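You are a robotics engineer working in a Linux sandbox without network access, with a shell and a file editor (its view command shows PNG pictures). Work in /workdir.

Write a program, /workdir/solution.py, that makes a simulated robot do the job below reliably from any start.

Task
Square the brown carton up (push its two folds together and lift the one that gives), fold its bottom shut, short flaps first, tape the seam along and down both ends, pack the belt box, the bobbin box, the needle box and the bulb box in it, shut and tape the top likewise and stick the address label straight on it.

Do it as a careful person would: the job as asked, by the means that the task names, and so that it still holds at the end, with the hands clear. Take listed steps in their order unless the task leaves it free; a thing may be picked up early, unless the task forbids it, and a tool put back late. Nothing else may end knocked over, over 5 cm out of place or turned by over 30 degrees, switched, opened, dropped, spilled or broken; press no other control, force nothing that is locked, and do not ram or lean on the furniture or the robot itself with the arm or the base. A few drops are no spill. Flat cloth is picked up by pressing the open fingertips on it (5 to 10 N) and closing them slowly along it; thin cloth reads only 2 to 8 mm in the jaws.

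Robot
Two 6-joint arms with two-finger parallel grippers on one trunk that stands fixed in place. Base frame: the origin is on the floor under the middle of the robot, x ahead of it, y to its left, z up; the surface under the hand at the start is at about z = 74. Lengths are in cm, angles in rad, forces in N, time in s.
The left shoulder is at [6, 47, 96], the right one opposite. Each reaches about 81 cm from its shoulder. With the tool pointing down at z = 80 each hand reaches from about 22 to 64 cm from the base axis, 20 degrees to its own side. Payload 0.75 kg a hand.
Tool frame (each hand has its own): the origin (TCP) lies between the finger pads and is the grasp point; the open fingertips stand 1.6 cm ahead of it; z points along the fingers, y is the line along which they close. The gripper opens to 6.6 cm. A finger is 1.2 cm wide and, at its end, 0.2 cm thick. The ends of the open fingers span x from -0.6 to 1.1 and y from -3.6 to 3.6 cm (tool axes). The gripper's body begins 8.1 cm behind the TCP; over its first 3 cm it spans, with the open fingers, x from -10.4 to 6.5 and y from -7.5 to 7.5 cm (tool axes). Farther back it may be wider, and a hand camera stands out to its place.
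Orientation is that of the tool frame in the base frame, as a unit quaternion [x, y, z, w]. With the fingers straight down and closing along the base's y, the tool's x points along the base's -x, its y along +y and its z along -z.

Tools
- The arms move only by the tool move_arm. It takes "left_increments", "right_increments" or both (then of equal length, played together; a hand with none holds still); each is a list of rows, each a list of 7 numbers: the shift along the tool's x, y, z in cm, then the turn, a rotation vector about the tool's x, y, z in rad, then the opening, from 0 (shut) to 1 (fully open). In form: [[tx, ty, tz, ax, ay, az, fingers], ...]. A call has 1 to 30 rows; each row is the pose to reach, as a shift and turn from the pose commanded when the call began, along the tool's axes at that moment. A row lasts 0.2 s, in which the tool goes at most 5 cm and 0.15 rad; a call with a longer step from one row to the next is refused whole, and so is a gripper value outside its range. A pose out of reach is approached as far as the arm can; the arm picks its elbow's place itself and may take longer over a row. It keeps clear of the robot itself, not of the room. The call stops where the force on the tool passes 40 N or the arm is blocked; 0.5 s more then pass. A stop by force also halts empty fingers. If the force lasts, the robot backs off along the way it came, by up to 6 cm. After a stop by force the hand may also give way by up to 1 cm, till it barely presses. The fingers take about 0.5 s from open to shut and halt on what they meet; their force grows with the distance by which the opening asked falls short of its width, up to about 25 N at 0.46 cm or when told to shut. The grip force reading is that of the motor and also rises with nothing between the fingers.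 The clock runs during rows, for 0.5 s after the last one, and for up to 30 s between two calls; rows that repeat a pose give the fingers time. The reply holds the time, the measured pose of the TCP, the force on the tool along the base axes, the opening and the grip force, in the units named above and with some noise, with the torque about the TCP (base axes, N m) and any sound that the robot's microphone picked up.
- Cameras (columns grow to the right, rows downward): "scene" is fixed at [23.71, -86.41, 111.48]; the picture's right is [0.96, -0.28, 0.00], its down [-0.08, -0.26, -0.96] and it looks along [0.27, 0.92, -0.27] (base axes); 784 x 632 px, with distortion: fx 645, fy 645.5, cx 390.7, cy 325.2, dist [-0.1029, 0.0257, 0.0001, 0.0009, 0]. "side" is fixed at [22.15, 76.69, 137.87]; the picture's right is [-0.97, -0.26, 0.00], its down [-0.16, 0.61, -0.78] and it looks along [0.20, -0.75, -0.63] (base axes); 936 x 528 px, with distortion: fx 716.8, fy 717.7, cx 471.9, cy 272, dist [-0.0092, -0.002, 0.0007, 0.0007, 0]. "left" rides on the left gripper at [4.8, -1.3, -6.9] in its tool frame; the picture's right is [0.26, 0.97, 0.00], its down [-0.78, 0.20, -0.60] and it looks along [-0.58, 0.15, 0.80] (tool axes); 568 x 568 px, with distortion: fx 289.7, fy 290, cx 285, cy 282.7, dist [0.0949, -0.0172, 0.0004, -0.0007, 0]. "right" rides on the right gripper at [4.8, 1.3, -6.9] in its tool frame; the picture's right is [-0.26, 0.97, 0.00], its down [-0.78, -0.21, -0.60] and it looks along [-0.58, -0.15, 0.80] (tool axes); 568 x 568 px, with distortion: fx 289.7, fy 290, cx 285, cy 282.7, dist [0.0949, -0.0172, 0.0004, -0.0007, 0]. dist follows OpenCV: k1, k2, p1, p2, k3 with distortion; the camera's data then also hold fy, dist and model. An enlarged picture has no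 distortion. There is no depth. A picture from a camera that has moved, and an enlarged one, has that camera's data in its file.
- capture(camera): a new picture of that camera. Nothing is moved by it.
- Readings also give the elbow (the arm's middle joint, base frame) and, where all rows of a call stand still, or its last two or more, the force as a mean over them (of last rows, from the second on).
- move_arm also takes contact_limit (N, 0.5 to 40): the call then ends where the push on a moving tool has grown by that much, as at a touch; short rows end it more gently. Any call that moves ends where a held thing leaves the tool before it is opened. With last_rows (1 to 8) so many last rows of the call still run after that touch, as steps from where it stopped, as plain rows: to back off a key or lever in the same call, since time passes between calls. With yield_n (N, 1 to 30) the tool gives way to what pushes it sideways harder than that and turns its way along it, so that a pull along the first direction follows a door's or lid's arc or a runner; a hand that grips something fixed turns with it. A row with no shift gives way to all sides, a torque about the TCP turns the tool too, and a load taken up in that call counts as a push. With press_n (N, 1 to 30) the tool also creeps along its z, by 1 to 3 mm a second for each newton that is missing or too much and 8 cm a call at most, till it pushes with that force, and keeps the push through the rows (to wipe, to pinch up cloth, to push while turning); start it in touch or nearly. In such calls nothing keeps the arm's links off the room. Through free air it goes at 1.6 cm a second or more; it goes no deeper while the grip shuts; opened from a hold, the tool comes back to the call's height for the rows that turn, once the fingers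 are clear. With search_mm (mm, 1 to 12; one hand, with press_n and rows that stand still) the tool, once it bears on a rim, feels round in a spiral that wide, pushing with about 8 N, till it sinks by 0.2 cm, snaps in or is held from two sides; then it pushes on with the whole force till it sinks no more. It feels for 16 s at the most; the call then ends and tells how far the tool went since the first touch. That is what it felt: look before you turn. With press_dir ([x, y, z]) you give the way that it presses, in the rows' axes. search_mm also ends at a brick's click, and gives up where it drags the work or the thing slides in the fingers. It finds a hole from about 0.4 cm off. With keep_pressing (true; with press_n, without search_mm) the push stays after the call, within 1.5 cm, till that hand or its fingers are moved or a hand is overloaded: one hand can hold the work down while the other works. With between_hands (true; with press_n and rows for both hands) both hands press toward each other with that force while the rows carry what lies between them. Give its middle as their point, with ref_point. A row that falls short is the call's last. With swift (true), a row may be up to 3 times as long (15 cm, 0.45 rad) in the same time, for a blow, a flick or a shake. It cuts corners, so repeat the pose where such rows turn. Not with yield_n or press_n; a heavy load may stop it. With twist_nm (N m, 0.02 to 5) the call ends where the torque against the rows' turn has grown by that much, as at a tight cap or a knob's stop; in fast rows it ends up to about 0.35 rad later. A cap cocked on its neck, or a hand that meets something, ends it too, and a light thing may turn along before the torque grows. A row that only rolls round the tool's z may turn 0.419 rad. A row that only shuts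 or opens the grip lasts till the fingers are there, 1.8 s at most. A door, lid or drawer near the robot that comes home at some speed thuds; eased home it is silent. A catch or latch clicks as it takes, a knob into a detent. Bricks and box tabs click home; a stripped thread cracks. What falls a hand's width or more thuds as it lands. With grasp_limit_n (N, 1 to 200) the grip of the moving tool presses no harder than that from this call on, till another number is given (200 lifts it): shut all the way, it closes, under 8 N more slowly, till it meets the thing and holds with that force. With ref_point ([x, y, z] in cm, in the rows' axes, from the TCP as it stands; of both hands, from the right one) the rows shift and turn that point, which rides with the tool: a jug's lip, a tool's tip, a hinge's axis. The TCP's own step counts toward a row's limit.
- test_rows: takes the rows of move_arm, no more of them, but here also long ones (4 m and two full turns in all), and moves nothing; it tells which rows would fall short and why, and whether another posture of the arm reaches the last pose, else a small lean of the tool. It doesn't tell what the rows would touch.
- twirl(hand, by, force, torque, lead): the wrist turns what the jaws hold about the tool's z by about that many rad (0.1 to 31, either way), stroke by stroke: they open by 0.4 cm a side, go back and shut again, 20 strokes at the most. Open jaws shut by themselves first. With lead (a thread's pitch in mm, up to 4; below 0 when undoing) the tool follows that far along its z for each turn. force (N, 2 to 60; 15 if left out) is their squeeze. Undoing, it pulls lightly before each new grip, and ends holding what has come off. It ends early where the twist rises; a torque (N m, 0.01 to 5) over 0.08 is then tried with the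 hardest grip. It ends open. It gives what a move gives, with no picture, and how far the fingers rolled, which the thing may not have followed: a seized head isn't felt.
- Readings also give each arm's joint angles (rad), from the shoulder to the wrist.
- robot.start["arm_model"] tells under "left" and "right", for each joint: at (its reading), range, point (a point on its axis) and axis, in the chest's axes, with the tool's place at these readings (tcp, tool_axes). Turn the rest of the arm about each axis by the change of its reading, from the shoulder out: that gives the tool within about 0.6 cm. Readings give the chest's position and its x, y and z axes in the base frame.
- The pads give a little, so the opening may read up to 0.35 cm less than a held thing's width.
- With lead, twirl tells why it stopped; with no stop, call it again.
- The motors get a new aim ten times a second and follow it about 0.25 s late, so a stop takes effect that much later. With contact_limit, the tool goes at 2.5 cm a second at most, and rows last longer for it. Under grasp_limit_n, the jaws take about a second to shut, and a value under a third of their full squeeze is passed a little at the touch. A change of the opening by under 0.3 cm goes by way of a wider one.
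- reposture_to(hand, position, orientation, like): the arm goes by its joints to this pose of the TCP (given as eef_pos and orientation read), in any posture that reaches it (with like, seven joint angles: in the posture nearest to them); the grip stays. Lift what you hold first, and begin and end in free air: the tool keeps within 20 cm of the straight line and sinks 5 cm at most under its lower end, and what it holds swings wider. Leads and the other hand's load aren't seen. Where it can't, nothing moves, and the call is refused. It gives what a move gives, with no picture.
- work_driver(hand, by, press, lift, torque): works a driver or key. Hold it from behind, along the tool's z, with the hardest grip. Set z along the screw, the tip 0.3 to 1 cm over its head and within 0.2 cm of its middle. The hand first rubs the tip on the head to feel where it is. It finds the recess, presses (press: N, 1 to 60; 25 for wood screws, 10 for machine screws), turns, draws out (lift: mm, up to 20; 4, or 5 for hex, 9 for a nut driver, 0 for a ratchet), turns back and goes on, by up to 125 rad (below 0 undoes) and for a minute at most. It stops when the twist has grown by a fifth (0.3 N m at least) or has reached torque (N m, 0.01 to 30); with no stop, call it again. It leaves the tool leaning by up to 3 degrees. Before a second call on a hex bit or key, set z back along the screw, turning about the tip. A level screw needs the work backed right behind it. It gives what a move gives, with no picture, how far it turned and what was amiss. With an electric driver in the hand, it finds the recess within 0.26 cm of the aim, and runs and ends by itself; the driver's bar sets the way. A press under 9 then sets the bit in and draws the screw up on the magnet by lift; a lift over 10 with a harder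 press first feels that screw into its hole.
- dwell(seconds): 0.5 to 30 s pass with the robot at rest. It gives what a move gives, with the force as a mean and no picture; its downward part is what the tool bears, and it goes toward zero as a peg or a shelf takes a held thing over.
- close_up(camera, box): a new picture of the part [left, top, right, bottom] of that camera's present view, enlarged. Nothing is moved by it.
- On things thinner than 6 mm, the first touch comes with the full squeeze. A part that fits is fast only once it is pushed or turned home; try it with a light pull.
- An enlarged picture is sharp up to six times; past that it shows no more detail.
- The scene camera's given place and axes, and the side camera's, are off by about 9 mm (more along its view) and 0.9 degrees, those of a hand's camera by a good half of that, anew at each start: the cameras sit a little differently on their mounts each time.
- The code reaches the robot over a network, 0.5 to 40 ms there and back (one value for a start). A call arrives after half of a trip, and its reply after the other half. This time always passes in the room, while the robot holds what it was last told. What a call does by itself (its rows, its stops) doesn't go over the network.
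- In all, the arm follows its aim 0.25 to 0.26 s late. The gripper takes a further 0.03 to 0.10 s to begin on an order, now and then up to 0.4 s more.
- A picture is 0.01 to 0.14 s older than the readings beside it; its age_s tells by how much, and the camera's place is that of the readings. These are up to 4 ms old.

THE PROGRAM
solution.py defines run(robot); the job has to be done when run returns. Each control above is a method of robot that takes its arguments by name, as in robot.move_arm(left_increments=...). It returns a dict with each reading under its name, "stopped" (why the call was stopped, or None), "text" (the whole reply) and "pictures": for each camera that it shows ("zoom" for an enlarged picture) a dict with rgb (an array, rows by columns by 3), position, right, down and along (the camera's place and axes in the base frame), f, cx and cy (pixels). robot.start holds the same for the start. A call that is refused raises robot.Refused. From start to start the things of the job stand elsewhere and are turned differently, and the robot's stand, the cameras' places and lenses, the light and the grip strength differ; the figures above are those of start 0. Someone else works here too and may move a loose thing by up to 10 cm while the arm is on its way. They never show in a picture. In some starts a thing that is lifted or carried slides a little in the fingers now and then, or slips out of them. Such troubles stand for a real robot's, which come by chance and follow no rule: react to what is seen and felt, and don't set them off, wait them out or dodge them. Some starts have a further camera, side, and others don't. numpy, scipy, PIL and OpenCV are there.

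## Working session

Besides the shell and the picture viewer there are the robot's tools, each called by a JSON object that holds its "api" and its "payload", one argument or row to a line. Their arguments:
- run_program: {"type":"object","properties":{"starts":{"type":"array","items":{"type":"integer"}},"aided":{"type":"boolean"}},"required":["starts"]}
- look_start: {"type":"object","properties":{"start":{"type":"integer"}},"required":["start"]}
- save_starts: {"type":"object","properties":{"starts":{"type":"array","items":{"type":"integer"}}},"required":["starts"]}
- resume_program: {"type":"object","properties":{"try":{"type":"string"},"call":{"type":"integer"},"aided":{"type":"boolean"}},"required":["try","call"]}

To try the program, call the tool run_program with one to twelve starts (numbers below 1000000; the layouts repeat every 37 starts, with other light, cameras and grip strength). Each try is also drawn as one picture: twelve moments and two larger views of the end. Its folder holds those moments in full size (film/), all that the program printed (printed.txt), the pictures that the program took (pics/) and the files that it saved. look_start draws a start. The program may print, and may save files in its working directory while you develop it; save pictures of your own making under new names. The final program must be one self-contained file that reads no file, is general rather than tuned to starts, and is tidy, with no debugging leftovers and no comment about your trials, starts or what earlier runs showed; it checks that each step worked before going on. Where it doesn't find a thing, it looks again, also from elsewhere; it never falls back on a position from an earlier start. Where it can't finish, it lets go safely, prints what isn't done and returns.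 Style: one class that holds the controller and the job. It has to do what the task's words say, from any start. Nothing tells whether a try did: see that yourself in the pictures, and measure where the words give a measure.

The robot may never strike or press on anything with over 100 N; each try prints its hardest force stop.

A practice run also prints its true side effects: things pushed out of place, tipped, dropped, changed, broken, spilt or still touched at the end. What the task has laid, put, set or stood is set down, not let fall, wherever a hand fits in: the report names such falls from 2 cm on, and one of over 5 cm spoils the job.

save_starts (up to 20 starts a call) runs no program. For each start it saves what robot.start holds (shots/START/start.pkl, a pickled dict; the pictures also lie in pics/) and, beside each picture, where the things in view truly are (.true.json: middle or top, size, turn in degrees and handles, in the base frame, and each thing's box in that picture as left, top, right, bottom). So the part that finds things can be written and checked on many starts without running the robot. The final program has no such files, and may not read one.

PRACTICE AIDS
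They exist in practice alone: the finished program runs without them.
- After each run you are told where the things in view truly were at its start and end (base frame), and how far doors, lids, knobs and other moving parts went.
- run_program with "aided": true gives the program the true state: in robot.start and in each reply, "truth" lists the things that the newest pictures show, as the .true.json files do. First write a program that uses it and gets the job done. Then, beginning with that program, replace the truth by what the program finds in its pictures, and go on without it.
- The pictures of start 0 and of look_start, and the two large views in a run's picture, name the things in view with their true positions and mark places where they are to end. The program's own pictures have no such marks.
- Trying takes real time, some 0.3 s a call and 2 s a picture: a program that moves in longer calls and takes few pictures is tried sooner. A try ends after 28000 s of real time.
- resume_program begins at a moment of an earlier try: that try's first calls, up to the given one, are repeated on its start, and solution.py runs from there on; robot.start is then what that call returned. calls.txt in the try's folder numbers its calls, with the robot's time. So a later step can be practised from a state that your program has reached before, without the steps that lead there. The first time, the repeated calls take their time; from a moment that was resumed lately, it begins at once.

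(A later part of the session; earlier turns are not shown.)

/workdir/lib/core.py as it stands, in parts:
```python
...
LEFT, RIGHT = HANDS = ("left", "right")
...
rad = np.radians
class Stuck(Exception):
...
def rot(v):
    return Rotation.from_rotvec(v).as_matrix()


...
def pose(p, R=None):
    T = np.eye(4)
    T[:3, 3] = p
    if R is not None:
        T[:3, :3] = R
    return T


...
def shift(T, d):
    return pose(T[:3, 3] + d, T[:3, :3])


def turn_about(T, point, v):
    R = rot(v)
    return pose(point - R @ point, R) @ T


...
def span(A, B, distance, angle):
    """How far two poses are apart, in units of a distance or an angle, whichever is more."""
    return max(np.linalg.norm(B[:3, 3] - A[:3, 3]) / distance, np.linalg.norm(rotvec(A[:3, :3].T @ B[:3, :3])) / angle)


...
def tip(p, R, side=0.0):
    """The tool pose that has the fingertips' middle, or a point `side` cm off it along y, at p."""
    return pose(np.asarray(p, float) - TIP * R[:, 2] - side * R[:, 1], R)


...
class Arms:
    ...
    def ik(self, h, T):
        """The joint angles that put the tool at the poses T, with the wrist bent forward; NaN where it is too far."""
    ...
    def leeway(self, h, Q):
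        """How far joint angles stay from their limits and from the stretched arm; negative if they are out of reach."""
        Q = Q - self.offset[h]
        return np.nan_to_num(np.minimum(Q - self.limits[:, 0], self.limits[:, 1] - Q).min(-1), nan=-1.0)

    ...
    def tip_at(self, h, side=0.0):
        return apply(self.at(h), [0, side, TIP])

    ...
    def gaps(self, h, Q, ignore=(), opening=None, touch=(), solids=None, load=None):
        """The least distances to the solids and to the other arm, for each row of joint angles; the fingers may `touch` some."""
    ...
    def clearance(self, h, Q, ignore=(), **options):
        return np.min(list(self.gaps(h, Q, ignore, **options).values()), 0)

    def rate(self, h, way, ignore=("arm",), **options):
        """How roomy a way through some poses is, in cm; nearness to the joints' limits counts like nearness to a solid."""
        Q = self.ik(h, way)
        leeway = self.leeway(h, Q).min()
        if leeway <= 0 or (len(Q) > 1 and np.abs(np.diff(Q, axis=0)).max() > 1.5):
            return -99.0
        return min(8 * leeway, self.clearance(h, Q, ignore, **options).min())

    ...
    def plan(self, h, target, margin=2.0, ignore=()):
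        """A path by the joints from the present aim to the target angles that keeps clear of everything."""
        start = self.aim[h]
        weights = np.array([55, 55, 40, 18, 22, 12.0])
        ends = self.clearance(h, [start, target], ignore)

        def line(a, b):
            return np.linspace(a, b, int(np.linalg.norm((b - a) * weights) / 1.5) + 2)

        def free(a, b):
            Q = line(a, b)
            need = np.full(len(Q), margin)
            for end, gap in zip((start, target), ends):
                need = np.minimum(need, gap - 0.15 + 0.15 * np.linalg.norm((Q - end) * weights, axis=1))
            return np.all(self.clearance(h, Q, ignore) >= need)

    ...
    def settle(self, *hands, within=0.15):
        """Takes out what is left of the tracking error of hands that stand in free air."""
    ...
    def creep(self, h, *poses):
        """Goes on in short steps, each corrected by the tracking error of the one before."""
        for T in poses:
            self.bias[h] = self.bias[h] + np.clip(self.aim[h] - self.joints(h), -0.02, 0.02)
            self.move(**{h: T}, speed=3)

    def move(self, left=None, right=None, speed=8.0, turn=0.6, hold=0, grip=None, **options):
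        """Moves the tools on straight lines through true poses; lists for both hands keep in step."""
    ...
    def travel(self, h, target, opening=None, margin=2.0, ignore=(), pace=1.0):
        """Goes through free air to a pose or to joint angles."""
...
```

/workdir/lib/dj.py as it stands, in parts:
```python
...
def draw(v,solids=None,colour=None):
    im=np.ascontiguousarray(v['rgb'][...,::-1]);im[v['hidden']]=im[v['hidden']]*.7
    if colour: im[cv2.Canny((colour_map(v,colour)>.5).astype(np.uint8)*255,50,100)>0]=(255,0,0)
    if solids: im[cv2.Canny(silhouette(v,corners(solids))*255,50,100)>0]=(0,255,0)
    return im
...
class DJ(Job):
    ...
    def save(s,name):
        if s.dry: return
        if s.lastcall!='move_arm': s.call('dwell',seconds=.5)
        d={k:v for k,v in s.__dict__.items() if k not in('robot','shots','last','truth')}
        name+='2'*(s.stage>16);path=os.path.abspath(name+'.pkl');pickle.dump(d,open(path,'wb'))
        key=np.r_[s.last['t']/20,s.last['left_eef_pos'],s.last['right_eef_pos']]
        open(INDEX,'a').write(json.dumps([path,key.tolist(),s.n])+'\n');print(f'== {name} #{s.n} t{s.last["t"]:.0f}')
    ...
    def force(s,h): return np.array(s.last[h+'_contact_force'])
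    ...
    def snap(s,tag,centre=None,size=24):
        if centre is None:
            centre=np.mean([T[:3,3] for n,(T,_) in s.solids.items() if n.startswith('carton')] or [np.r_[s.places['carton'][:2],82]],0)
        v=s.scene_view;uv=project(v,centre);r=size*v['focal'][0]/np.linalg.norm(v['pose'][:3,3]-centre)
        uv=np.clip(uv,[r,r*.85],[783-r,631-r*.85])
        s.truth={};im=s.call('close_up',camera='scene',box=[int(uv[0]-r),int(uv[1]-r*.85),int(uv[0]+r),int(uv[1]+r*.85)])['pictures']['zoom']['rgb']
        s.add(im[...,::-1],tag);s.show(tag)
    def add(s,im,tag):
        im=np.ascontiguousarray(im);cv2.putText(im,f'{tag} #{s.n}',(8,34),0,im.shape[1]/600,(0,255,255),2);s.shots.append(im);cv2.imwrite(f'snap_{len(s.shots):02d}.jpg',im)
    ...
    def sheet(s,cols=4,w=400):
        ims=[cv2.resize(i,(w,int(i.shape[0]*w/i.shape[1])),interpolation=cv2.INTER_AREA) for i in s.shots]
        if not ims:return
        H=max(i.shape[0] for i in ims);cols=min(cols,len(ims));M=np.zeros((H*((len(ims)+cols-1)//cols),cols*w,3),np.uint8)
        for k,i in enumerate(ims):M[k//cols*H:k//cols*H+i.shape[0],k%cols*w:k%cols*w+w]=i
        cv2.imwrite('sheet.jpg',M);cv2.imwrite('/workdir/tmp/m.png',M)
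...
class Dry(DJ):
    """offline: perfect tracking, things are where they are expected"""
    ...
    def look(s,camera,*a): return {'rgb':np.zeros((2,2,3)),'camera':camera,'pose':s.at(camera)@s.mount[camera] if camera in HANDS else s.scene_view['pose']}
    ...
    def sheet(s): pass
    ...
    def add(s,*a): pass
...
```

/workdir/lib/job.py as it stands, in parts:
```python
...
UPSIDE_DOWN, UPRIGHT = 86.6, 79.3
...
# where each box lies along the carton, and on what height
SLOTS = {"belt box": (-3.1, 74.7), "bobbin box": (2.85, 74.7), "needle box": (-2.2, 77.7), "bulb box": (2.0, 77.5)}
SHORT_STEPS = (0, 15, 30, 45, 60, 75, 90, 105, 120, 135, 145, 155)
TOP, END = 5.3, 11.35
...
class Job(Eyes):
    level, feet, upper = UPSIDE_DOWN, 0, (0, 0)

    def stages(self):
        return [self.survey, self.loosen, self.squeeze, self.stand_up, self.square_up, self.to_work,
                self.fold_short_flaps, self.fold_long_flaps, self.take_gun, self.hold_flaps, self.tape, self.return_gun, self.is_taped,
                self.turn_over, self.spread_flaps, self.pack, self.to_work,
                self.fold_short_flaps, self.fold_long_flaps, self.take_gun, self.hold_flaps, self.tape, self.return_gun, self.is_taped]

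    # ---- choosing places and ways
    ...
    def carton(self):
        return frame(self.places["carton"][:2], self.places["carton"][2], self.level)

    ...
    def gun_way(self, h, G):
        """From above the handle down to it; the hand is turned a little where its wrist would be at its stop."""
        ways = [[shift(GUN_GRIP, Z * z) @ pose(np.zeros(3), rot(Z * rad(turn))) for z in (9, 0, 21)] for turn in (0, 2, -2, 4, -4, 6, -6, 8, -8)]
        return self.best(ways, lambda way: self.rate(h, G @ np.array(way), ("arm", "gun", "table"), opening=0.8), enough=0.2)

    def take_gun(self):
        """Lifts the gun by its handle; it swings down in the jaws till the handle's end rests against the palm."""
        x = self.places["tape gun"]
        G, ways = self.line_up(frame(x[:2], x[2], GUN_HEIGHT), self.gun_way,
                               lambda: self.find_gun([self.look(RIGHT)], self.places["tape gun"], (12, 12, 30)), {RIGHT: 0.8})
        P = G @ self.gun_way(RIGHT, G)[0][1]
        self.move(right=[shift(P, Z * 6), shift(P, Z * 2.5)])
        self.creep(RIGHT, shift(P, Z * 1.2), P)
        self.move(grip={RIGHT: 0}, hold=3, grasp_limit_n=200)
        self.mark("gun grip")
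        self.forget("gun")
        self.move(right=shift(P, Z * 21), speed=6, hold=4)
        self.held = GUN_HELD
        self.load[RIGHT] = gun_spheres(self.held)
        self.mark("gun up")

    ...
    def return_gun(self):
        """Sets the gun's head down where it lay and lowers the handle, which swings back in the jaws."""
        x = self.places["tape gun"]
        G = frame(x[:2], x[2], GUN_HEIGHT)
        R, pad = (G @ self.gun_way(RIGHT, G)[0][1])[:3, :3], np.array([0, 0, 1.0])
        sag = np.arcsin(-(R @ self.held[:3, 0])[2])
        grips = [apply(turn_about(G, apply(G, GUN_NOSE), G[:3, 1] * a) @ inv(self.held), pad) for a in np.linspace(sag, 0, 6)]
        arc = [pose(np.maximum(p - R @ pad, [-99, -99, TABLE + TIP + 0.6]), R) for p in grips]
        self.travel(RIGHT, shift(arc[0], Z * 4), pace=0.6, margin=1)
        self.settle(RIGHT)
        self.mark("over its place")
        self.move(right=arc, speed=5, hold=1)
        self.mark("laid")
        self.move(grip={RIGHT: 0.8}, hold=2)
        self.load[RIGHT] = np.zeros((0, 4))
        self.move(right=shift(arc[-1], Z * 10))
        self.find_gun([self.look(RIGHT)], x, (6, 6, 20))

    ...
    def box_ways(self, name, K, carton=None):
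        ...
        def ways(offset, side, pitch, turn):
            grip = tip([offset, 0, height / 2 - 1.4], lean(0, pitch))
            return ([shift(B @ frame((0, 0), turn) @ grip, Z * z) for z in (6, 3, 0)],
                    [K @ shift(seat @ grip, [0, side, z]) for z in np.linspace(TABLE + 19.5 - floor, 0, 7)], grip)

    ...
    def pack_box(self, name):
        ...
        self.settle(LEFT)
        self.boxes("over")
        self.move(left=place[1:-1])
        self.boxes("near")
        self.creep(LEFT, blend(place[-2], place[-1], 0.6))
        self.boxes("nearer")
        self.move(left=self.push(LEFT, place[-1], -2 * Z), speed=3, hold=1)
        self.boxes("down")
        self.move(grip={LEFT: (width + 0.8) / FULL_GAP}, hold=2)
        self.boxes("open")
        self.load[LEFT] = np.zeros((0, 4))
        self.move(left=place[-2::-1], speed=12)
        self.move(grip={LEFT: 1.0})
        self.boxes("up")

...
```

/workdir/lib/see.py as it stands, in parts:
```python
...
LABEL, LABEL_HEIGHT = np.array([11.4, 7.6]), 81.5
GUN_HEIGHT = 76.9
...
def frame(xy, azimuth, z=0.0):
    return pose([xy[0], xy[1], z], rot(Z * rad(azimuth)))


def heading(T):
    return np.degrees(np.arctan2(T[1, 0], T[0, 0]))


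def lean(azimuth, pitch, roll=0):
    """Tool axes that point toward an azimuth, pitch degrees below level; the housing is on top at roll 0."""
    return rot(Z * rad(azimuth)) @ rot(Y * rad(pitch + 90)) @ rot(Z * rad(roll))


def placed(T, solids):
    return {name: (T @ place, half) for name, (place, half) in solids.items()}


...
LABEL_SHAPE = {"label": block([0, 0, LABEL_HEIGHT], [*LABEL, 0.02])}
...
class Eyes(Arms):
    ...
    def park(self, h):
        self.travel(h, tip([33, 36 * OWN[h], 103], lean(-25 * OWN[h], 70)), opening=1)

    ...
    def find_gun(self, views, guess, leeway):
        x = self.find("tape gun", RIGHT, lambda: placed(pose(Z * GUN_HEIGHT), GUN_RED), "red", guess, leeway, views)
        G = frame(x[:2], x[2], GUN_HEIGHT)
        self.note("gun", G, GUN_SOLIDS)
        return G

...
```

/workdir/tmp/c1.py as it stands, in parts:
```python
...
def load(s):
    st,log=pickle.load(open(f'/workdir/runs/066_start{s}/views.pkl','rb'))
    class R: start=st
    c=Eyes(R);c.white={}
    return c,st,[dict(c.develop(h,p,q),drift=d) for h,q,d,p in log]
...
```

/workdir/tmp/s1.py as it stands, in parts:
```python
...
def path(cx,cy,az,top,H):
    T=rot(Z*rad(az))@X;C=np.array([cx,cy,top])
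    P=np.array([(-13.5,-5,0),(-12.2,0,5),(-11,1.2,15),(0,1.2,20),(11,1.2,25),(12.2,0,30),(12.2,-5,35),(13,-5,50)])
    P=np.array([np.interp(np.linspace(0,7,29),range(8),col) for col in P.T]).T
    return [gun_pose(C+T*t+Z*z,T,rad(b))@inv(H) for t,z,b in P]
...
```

```bash
cd /workdir; head -26 runs/085_start3/printed.txt; python -c "
import pickle,sys;sys.path.insert(0,'lib')
for n in('fold_long_flaps2','take_gun2','return_gun2'): print(pickle.load(open(f'runs/085_start3/{n}.pkl','rb'))['places']['tape gun'])
print(pickle.load(open(f'runs/081_start3/take_gun.pkl','rb'))['places']['tape gun'])"
```

```text
resume /workdir/runs/084_start3/spread_flaps.pkl 0.06
   belt box room 0.55 [59.3 30.1 87.9]
over 355 tip [38.3 -3.1 95.2] None bel[38.8, -1.0, 95.6]t6
near 357 tip [38.5 -2.8 79.5] None bel[39.0, -0.8, 79.9]t6
nearer 359 tip [38.5 -2.6 77.3] [36.2, -1.3] bel[39.0, -0.5, 77.7]t6
down 361 tip [38.5 -2.5 75.9] [36.2, -1.2] bel[38.9, -0.5, 76.3]t6
open 363 tip [38.6 -2.5 75.9] [36.2, -1.2] bel[38.8, -0.4, 76.2]t8
up 366 tip [38.6 -2.8 94.9] [36.1, -1.0] bel[38.8, -0.3, 76.2]t8
   bobbin box room 0.88 [50.7 30.1 83.9]
over 381 tip [32.4 -4.5 94.7] None bel[38.8, -0.3, 76.2]t8 bob[33.0, -2.6, 94.8]t7
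near 383 tip [32.4 -4.6 79.8] None bel[38.8, -0.3, 76.2]t8 bob[33.0, -2.7, 79.9]t6
nearer 385 tip [32.4 -4.5 77.4] [36.1, -1.0] bel[38.8, -0.3, 76.2]t8 bob[33.0, -2.6, 77.5]t7
down 387 tip [32.3 -4.4 76. ] [36.1, -1.0] bel[38.9, -0.3, 76.2]t7 bob[32.8, -2.4, 76.1]t7
open 389 tip [32.2 -4.3 76. ] [36.3, -1.0] bel[39.8, -0.1, 76.2]t0 bob[33.0, -2.4, 76.1]t8
up 392 tip [32.2 -4.5 94.4] None bel[39.8, -0.1, 76.2]t0 bob[33.0, -2.4, 76.1]t8
   needle box room 0.9 [41.  35.3 -6.2]
over 408 tip [37.3 -2.7 94.2] [36.3, -1.0] bel[39.8, -0.1, 76.2]t0 bob[33.0, -2.4, 76.1]t8 nee[37.9, -1.5, 94.4]t6
near 410 tip [37.5 -3.2 82.1] None bel[39.8, -0.1, 76.2]t0 bob[33.0, -2.4, 76.1]t8 nee[38.0, -2.0, 82.2]t8
nearer 412 tip [37.1 -2.9 79.7] None bel[39.8, -0.1, 76.2]t0 bob[33.0, -2.4, 76.1]t8 nee[37.7, -1.8, 79.8]t7
down 414 tip [37.  -2.7 78.5] [36.3, -1.0] bel[39.7, -0.1, 76.2]t7 bob[33.0, -2.4, 76.1]t8 nee[37.6, -1.6, 78.7]t7
open 416 tip [37.  -2.8 78.6] [36.3, -1.0] bel[39.6, -0.1, 76.2]t9 bob[33.0, -2.4, 76.1]t8 nee[37.4, -1.6, 78.6]t9
up 419 tip [37.2 -3.  94.2] [36.3, -1.0] bel[39.6, -0.1, 76.2]t9 bob[33.0, -2.4, 76.1]t8 nee[37.4, -1.6, 78.6]t9
   bulb box room 0.9 [40.5 26.7 -0. ]
over 433 tip [33.2 -2.7 95.3] [36.3, -1.0] bel[39.6, -0.1, 76.2]t9 bob[33.0, -2.4, 76.1]t8 nee[37.4, -1.6, 78.6]t9 bul[33.9, -2.5, 95.2]t7
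near 435 tip [33.6 -2.6 82.5] [36.3, -1.0] bel[39.6, -0.1, 76.2]t9 bob[33.0, -2.4, 76.1]t8 nee[37.4, -1.6, 78.6]t9 bul[34.2, -2.4, 82.4]t7
nearer 437 tip [33.2 -2.8 80.7] [36.3, -1.0] bel[39.9, -0.2, 76.3]t9 bob[33.0, -2.4, 76.1]t8 nee[36.9, -1.7, 78.6]t44 bul[33.8, -2.6, 80.6]t7
[ 58.45498466 -41.7051674   13.53736526]
[ 58.45881408 -41.70826291  13.4509158 ]
[ 59.64649324 -41.69478251  14.00614218]
[ 56.86611371 -41.75113427   9.40637021]
```

View /workdir/tmp/m.png

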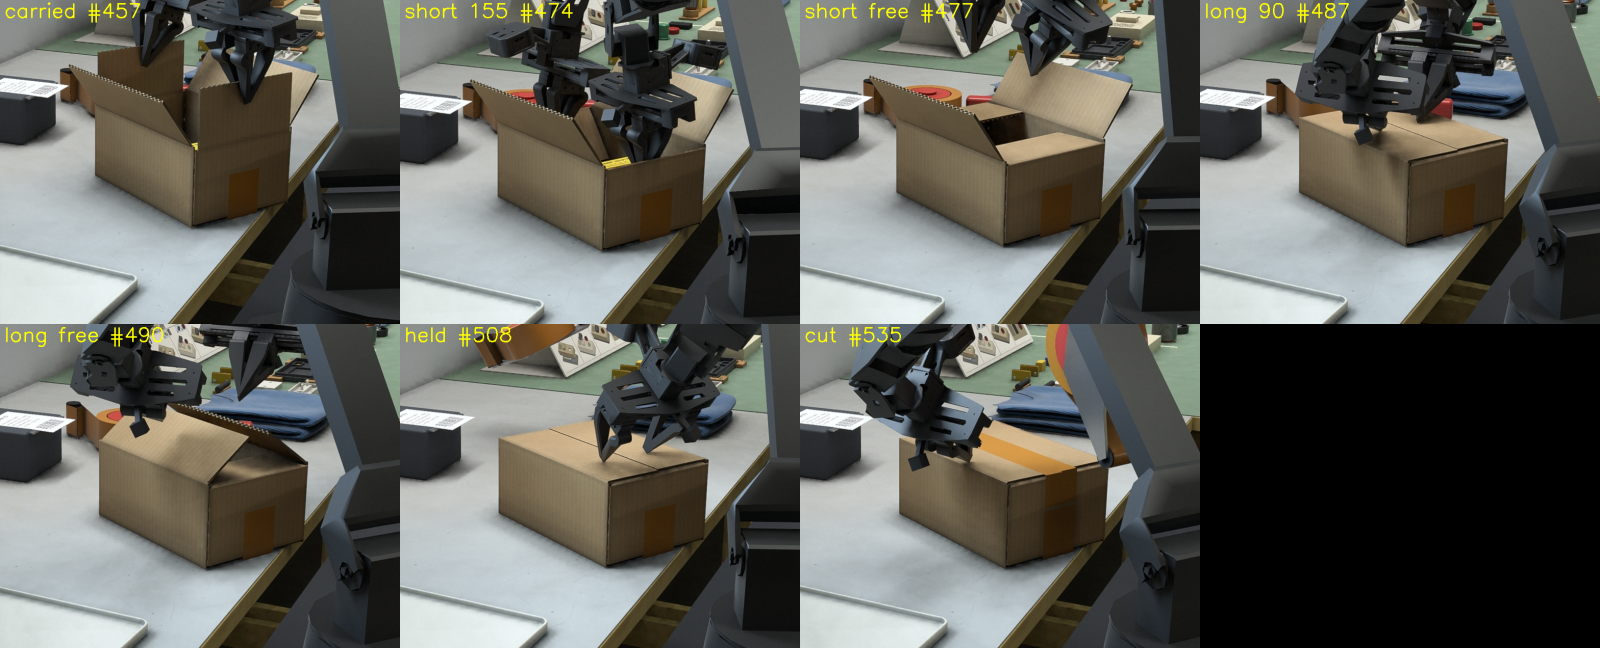

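```bash
cd /workdir
python - <<'E'
s=open('lib/job.py').read()
s=s.replace('SLOTS = {"belt box": (-3.1, 74.7), "bobbin box": (2.85, 74.7), "needle box": (-2.2, 77.7), "bulb box": (2.0, 77.5)}','SLOTS = {"belt box": (-3.0, 74.7), "bobbin box": (3.1, 74.7), "needle box": (0, 77.5), "bulb box": (0, 79.9)}')
s=s.replace("height / 2 - 1.4], lean(0, pitch))","height / 2 - 1.25], lean(0, pitch))")
s=s.replace("self.move(grip={LEFT: (width + 0.8) / FULL_GAP}, hold=2)","self.move(grip={LEFT: (width + 0.6) / FULL_GAP}, hold=2)")
s=s.replace('''        x = self.places["tape gun"]
        G = frame(x[:2], x[2], GUN_HEIGHT)
        R, pad''','''        G = self.gun_home @ pose(-X)
        R, pad''').replace("self.find_gun([self.look(RIGHT)], x, (6, 6, 20))","self.find_gun([self.look(RIGHT)], np.r_[G[:2, 3], heading(G)], (6, 6, 20))")
s=s.replace('''        P = G @ self.gun_way(RIGHT, G)[0][1]
''','''        P = G @ self.gun_way(RIGHT, G)[0][1]
        if self.gun_home is None or span(G, self.gun_home, 3.5, 0.25) > 1:
            self.gun_home = G
''').replace("level, feet, upper = UPSIDE_DOWN, 0, (0, 0)","level, feet, upper, gun_home = UPSIDE_DOWN, 0, (0, 0), None")
open('lib/job.py','w').write(s)
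E
cat > solution.py <<'E'
import sys; sys.path.insert(0,'/workdir/lib')
from dj import *
def run(robot):
    c=DJ(robot)
    try: job(c)
    finally: c.sheet()
def job(c):
    x=c.places['address label'];L=frame(x[:2],x[2],LABEL_HEIGHT);K=c.carton();print(x)
    def see(tag,centre):
        c.snap(tag,centre,11);print(tag,c.n,'tip',c.tip_at(RIGHT),'F',c.force(RIGHT),'g',c.gap(RIGHT),{k:v for k,v in c.truth.get('address label',{}).items() if k!='name'})
    def grip(depth,roll,p=12): return tip([-5.7+depth,0,0],lean(0,p,90*roll))
    def lay(t,z,p,roll): return K@tip([t,3.3,TOP+z],lean(180,p,90*roll))
    for roll in(1,-1): print(roll,c.rate(RIGHT,[L@grip(d,roll) for d in(-4,1.6)],touch=('feeder',),opening=.45),c.rate(RIGHT,[lay(4.1,z,25,roll) for z in(6,1.2)],touch=('carton',),opening=0))
    roll=max((1,-1),key=lambda r:min(c.rate(RIGHT,[L@grip(d,r) for d in(-4,1.6)],touch=('feeder',),opening=.45),c.rate(RIGHT,[lay(4.1,z,25,r) for z in(6,1.2)],touch=('carton',),opening=0)))
    c.park(LEFT);c.travel(RIGHT,L@grip(-4,roll),opening=.8,margin=1.5);c.settle(RIGHT)
    v=c.look(RIGHT);c.add(draw(v,placed(frame(x[:2],x[2]),LABEL_SHAPE)),'own')
    c.move(right=L@grip(-1,roll),grip={RIGHT:.4});c.creep(RIGHT,L@grip(.3,roll),L@grip(1.6,roll));c.settle(RIGHT);P=L[:3,3]
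    see('in',P);c.move(grip={RIGHT:0},hold=3,grasp_limit_n=200);see('pinch',P);c.add(c.look(RIGHT)['rgb'][...,::-1],'own');c.save('pinch')
    for d,z in((0,1),(-2,1.5),(-5,2),(-9,3),(-12,6)):
        c.move(right=L@shift(grip(d+1.6,roll),Z*z),speed=3);see(f'{d} {z}',P-X*4)
    c.add(c.look(RIGHT)['rgb'][...,::-1],'own');c.save('peeled')
E
```

```text
(no output)
```

{"api": "resume_program", "payload": {
  "try": "085_start3",
  "call": 557,
  "aided": true
}}

```text
start 3: the program crashed; ended at 930 s after 4 calls; force stops 0; side effects: pk carton is still touched; picture: runs/086_start3/film.png
truly, at the start (base frame, cm): brown carton middle [49.9, 3.3, 74.2], turned -92.0 degrees; belt box middle [59.5, 30.8, 75.9], turned -90.0 degrees; brown carton inside top [45.4, 3.5, 81.8], turned -92.0 degrees; bobbin box middle [51.0, 30.7, 75.8], turned -95.0 degrees; needle box middle [41.2, 35.8, 75.6], turned -4.0 degrees; bulb box middle [40.8, 27.3, 76.1], turned 1.0 degrees; address label middle [71.2, -20.6, 81.5], turned -88.0 degrees; brown carton back bottom flap middle [40.6, -11.4, 75.1], turned to 0.0 degrees (shut 90.0, open 0.0); brown carton right bottom flap middle [40.9, -14.9, 74.4], turned to -0.0 degrees (shut 90.0, open 0.0); brown carton front bottom flap middle [41.0, 3.6, 74.2], turned to 0.0 degrees (shut 90.0, open 0.0); brown carton back wall middle [49.5, -11.6, 75.1], turned to 178.0 degrees (shut 90.0, open 0.0); brown carton left bottom flap middle [41.5, 7.1, 74.8], turned to 0.0 degrees (shut 90.0, open 0.0); brown carton right wall middle [49.4, -15.2, 74.4], turned to 2.0 degrees (shut 90.0, open 0.0); brown carton left wall middle [50.0, 6.8, 74.8], turned to 2.0 degrees (shut 90.0, open 0.0); brown carton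 back top flap middle [58.3, -11.9, 75.1], turned to 0.0 degrees (shut 90.0, open 0.0); brown carton right top flap middle [57.8, -15.4, 74.4], turned to -0.0 degrees (shut 90.0, open 0.0)
truly, at the end (base frame, cm): brown carton middle [36.1, -14.0, 79.2], turned 150.0 degrees; belt box middle [44.5, -9.3, 76.2], turned 62.0 degrees; brown carton inside top [39.9, -7.3, 74.8], turned 150.0 degrees; bobbin box middle [36.5, -6.7, 76.1], turned 60.0 degrees; needle box middle [40.6, -8.4, 78.0], turned -119.0 degrees; bulb box middle [37.2, -7.0, 79.1], turned -119.0 degrees; address label middle [71.2, -20.6, 81.5], turned -88.0 degrees; brown carton left wall middle [49.5, -12.8, 79.2], turned to 88.9 degrees (shut 90.0, open 0.0); label feeder middle [73.8, -20.5, 77.7], turned -88.0 degrees; brown carton left top flap middle [46.1, -11.0, 83.8], turned to 91.6 degrees (shut 90.0, open 0.0); red tape gun middle [60.2, -39.2, 76.9], turned 15.0 degrees; brown carton left bottom flap middle [46.1, -11.0, 74.5], turned to 89.7 degrees (shut 90.0, open 0.0); brown carton front top flap middle [38.0, -10.7, 84.3], turned to 90.4 degrees (shut 90.0, open 0.0); brown carton back top flap middle [41.6, -3.9, 84.3], turned to 90.4 degrees (shut 90.0, open 0.0); brown carton back wall middle [43.5, -0.5, 79.2], turned to 91.1 degrees (shut 90.0, open 0.0); brown carton front bottom flap middle [38.0, -10.7, 74.2], turned to 90.0 degrees (shut 90.0, open 0.0)
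truly, parts that move: brown carton back bottom flap turns from 90 (shut) to 0 (open) degrees: 0 at the start, 0 to 90.4 on the way, 90 at the end; brown carton right bottom flap turns from 90 (shut) to 0 (open) degrees: -0 at the start, -0 to 92.6 on the way, 89.7 at the end; brown carton front bottom flap turns from 90 (shut) to 0 (open) degrees: 0 at the start, 0 to 90.4 on the way, 90 at the end; brown carton back wall turns from 90 (shut) to 0 (open) degrees: 178 at the start, 91.1 to 178 on the way, 91.1 at the end; brown carton left bottom flap turns from 90 (shut) to 0 (open) degrees: 0 at the start, 0 to 91.9 on the way, 89.7 at the end; brown carton right wall turns from 90 (shut) to 0 (open) degrees: 2 at the start, 2 to 88.9 on the way, 88.9 at the end; brown carton left wall turns from 90 (shut) to 0 (open) degrees: 2 at the start, 2 to 88.9 on the way, 88.9 at the end; brown carton back top flap turns from 90 (shut) to 0 (open) degrees: 0 at the start, -35.6 to 90.5 on the way, 90.4 at the end
resume /workdir/runs/085_start3/is_taped2.pkl 0.21
[ 70.5 -21.7   0. ]
1 -2.4510533893167867 1.116965332944274
-1 -2.4510533893167867 1.116965332944274
   ! 561 ['the right wrist leant on something, up to 13 N', 'stopped in row 20 (right hand): the arm was blocked (hand on something outside); the commanded pos
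Traceback (most recent call last):
  File "solution.py", line 5, in run
    try: job(c)
         ~~~^^^
  File "solution.py", line 15, in job
    c.park(LEFT);c.travel(RIGHT,L@grip(-4,roll),opening=.8,margin=1.5);c.settle(RIGHT)
                 ~~~~~~~~^^^^^^^^^^^^^^^^^^^^^^^^^^^^^^^^^^^^^^^^^^^^^
  File "/workdir/lib/core.py", line 413, in travel
    raise Stuck(f"the {h} hand met something on its way")
core.Stuck: the right hand met something on its way
```

View /workdir/tmp/m.png

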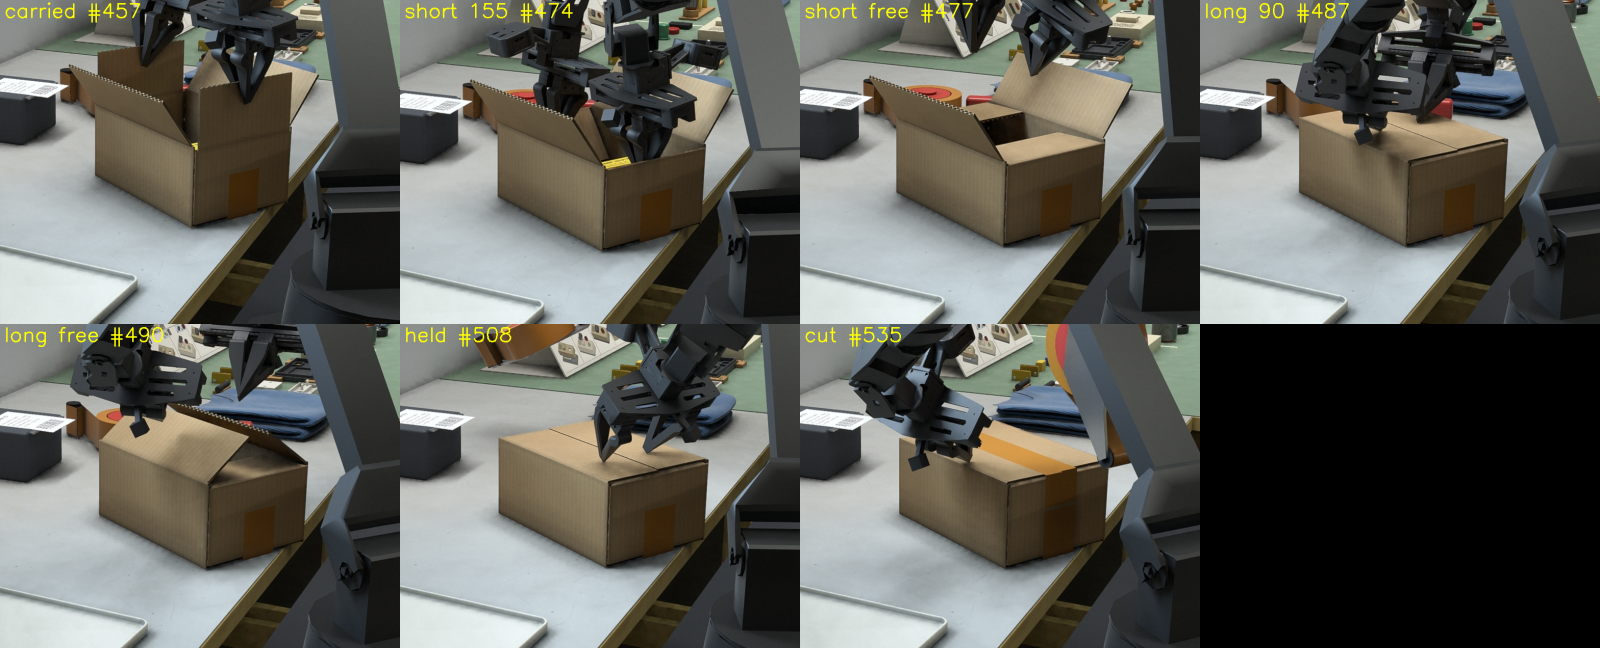

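```bash
cd /workdir; python - <<'E'
s=open('lib/core.py').read()
s=s.replace('''        ends = self.clearance(h, [start, target], ignore)
''','''        ends = self.clearance(h, [start, target], ignore)
        if ends[1] < -1:
            raise Stuck(f"there is no room for the {h} hand")
''')
open('lib/core.py','w').write(s)
E
cat > tmp/h6.py <<'E'
import sys; sys.path.insert(0,'/workdir/lib')
from dj import *
c=Dry('runs/085_start3/is_taped2.pkl');x=c.places['address label'];L=frame(x[:2],x[2],LABEL_HEIGHT);K=c.carton()
def why(h,way,ig=('arm',),**o):
    Q=c.ik(h,way);L=c.leeway(h,Q)
    if L.min()<0: return 'reach@%d'%L.argmin()
    g=c.gaps(h,Q,ig,**o);g['lim']=8*L;k=min(g,key=lambda k:g[k].min())
    return f'{k[:8]}@{g[k].argmin()}:{g[k].min():.1f}'
for d in(0,25,45,65):
  for p in(10,20,30):
    o=[]
    for roll in(1,-1):
        G=tip([-4.3,-d/40,0],lean(d,p,90*roll));back=G@pose(-Z*5)
        S=K@pose([0,3.3,TOP],rot(Z*np.pi));tilt=max(0,25-p)/np.cos(rad(d))*.7
        put=S@turn_about(shift(G,Z*1.3),G[:3,3],Y*rad(tilt))
        o+=[why(RIGHT,[L@back,L@G],touch=('feeder',),opening=.4),why(RIGHT,[shift(put,Z*4),put],touch=('carton',),opening=0)]
    print(d,p,*[f'{x:16s}' for x in o])
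E
python tmp/h6.py
```

```text
0 10 carton w@0:-2.1  carton f@1:0.5   carton w@0:-2.1  carton f@1:0.5  
0 20 carton f@0:1.4   carton f@1:1.0   carton f@1:0.0   carton f@1:1.0  
0 30 lim@1:1.7        carton f@1:1.7   lim@1:1.7        carton f@1:1.7  
25 10 reach@1          carton f@1:0.8   reach@1          carton f@1:0.8  
25 20 reach@0          carton f@1:1.2   reach@0          carton f@1:1.2  
25 30 reach@0          carton f@1:1.8   reach@0          carton f@1:1.8  
45 10 gun roll@0:0.2   carton f@1:1.1   gun roll@0:0.2   platform@1:1.1  
45 20 gun roll@1:0.3   platform@1:1.1   gun roll@1:1.3   platform@1:0.9  
45 30 gun roll@1:0.7   platform@1:1.9   gun roll@1:1.6   platform@1:1.8  
65 10 gun roll@0:-1.1  platform@1:1.9   gun roll@0:-1.0  platform@1:1.5  
65 20 gun roll@1:-0.9  carton f@1:2.0   gun roll@1:-0.9  platform@1:1.6  
65 30 gun roll@1:-0.3  carton f@1:2.3   gun roll@1:-0.4  platform@1:2.3  
```

```bash
cd /workdir; sed -i 's/def grip(depth,roll,p=12): return tip(\[-5.7+depth,0,0\],lean(0,p,90\*roll))/def grip(depth,roll,p=32): return tip([-5.7+depth,0,0],lean(0,p,90*roll))/; s/lay(4.1,z,25/lay(4.1,z,32/g' solution.py
```

```text
(no output)
```

{"api": "resume_program", "payload": {
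  "try": "085_start3",
  "call": 557,
  "aided": true
}}

```text
start 3: the program ran to its end; ended at 946 s after 26 calls; force stops 0; side effects: pk label is still touched; picture: runs/087_start3/film.png
truly, at the start (base frame, cm): brown carton middle [49.9, 3.3, 74.2], turned -92.0 degrees; belt box middle [59.5, 30.8, 75.9], turned -90.0 degrees; brown carton inside top [45.4, 3.5, 81.8], turned -92.0 degrees; bobbin box middle [51.0, 30.7, 75.8], turned -95.0 degrees; needle box middle [41.2, 35.8, 75.6], turned -4.0 degrees; bulb box middle [40.8, 27.3, 76.1], turned 1.0 degrees; address label middle [71.2, -20.6, 81.5], turned -88.0 degrees; brown carton back bottom flap middle [40.6, -11.4, 75.1], turned to 0.0 degrees (shut 90.0, open 0.0); brown carton right bottom flap middle [40.9, -14.9, 74.4], turned to -0.0 degrees (shut 90.0, open 0.0); brown carton front bottom flap middle [41.0, 3.6, 74.2], turned to 0.0 degrees (shut 90.0, open 0.0); brown carton back wall middle [49.5, -11.6, 75.1], turned to 178.0 degrees (shut 90.0, open 0.0); brown carton left bottom flap middle [41.5, 7.1, 74.8], turned to 0.0 degrees (shut 90.0, open 0.0); brown carton right wall middle [49.4, -15.2, 74.4], turned to 2.0 degrees (shut 90.0, open 0.0); brown carton left wall middle [50.0, 6.8, 74.8], turned to 2.0 degrees (shut 90.0, open 0.0); brown carton back top flap middle [58.3, -11.9, 75.1], turned to 0.0 degrees (shut 90.0, open 0.0); brown carton right top flap middle [57.8, -15.4, 74.4], turned to -0.0 degrees (shut 90.0, open 0.0)
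truly, at the end (base frame, cm): brown carton middle [35.7, -14.0, 79.2], turned 148.0 degrees; address label middle [58.2, -21.1, 84.8], turned -89.0 degrees; brown carton left wall middle [49.1, -13.3, 79.2], turned to 88.9 degrees (shut 90.0, open 0.0); brown carton left top flap middle [45.8, -11.3, 83.8], turned to 91.6 degrees (shut 90.0, open 0.0); brown carton front top flap middle [37.7, -10.7, 84.3], turned to 90.4 degrees (shut 90.0, open 0.0); brown carton back top flap middle [41.5, -4.0, 84.3], turned to 90.4 degrees (shut 90.0, open 0.0); red tape gun middle [60.2, -39.2, 76.9], turned 15.0 degrees; label feeder middle [73.8, -20.5, 77.7], turned -88.0 degrees; brown carton back wall middle [43.6, -0.8, 79.2], turned to 91.1 degrees (shut 90.0, open 0.0); brown carton back bottom flap middle [41.5, -4.0, 74.2], turned to 90.0 degrees (shut 90.0, open 0.0); brown carton right top flap middle [33.4, -3.4, 83.7], turned to 93.9 degrees (shut 90.0, open 0.0); brown carton right wall middle [30.1, -1.4, 79.2], turned to 88.9 degrees (shut 90.0, open 0.0); order tray middle [49.5, 31.2, 74.6], turned -92.0 degrees; folded blue t-shirt middle [48.9, -61.0, 75.0], turned -91.0 degrees; folded blue t-shirt middle [47.9, -61.4, 77.1], turned -89.0 degrees
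truly, parts that move: brown carton back bottom flap turns from 90 (shut) to 0 (open) degrees: 0 at the start, 0 to 90 on the way, 90 at the end; brown carton right bottom flap turns from 90 (shut) to 0 (open) degrees: -0 at the start, -0 to -0 on the way, -0 at the end; brown carton front bottom flap turns from 90 (shut) to 0 (open) degrees: 0 at the start, 0 to 0 on the way, 0 at the end; brown carton back wall turns from 90 (shut) to 0 (open) degrees: 178 at the start, 91.1 to 178 on the way, 91.1 at the end; brown carton left bottom flap turns from 90 (shut) to 0 (open) degrees: 0 at the start, 0 to 89.7 on the way, 89.7 at the end; brown carton right wall turns from 90 (shut) to 0 (open) degrees: 2 at the start, 2 to 88.9 on the way, 88.9 at the end; brown carton left wall turns from 90 (shut) to 0 (open) degrees: 2 at the start, 2 to 88.9 on the way, 88.9 at the end; brown carton back top flap turns from 90 (shut) to 0 (open) degrees: 0 at the start, 0 to 90.5 on the way, 90.4 at the end
resume /workdir/runs/085_start3/is_taped2.pkl 0.21
[ 70.5 -21.7   0. ]
1 1.4989013757311667 1.7750542239575318
-1 0.3100891361194951 1.7750542239575315
   T in [35.8, -14.0, 79.2]y148.0t90 bbf:90 btf:90 ftf:90 ltf:92 rtf:94 rw:89
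in 567 tip [ 66.3 -21.6  81.4] F [-9.8 -4.   4. ] g 2.66 {'centre': [71.2, -20.6, 81.5], 'size': [7.6, 11.4, 0.0], 'yaw': -88.0, 'tilt': 0, 'foot_top_z': [81.4, 81.6]}
   T pinch [35.8, -14.0, 79.2]y148.0t90 bbf:90 btf:90 ftf:90 ltf:92 rtf:94 rw:89
pinch 569 tip [ 66.8 -21.6  82.3] F [-3.6 -0.5  6.9] g 0.0 {'centre': [71.6, -20.6, 82.5], 'size': [7.6, 11.4, 0.0], 'yaw': -89.0, 'tilt': 0, 'foot_top_z': [81.5, 83.5]}
== pinch2 #571 t936
   T 0 1 [35.8, -14.0, 79.2]y148.0t90 bbf:90 btf:90 ftf:90 ltf:92 rtf:94 rw:89
0 1 573 tip [ 66.5 -21.8  82.3] F [10.8  6.4 -6.4] g 0.0 {'centre': [71.3, -20.8, 82.5], 'size': [7.6, 11.4, 0.0], 'yaw': -89.0, 'tilt': 0, 'foot_top_z': [81.5, 83.6]}
   T -2 1.5 [35.8, -14.0, 79.2]y148.0t90 bbf:90 btf:90 ftf:90 ltf:92 rtf:94 rw:89
-2 1.5 575 tip [ 64.4 -21.9  82.6] F [10.9  5.8 -6.6] g 0.0 {'centre': [69.2, -21.0, 82.7], 'size': [7.6, 11.4, 0.0], 'yaw': -89.0, 'tilt': 4, 'foot_top_z': [81.5, 83.8]}
   T -5 2 [35.8, -14.0, 79.2]y148.0t90 bbf:90 btf:90 ftf:90 ltf:92 rtf:94 rw:89
-5 2 577 tip [ 61.4 -21.9  83.2] F [11.3  6.8 -6.3] g 0.0 {'centre': [66.2, -21.0, 82.9], 'size': [7.6, 11.4, 0.0], 'yaw': -89.0, 'tilt': 13, 'foot_top_z': [81.5, 84.4]}
   T -9 3 [35.7, -14.0, 79.2]y148.0t90 bbf:90 btf:90 ftf:90 ltf:92 rtf:94 rw:89
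-9 3 579 tip [ 57.5 -22.   84.3] F [10.5  6.3 -5.9] g 0.0 {'centre': [60.7, -21.2, 81.4], 'size': [7.6, 11.4, 0.0], 'yaw': -89.0, 'tilt': 52, 'foot_top_z': [77.2, 85.5]}
   T -12 6 [35.7, -14.0, 79.2]y148.0t90 bbf:90 btf:90 ftf:90 ltf:92 rtf:94 rw:89
-12 6 581 tip [ 54.5 -21.9  87.4] F [ 7.9  5.5 -7.4] g 0.0 {'centre': [58.2, -21.1, 84.8], 'size': [7.6, 11.4, 0.0], 'yaw': -89.0, 'tilt': 45, 'foot_top_z': [81.0, 88.6]}
== peeled2 #583 t946
```

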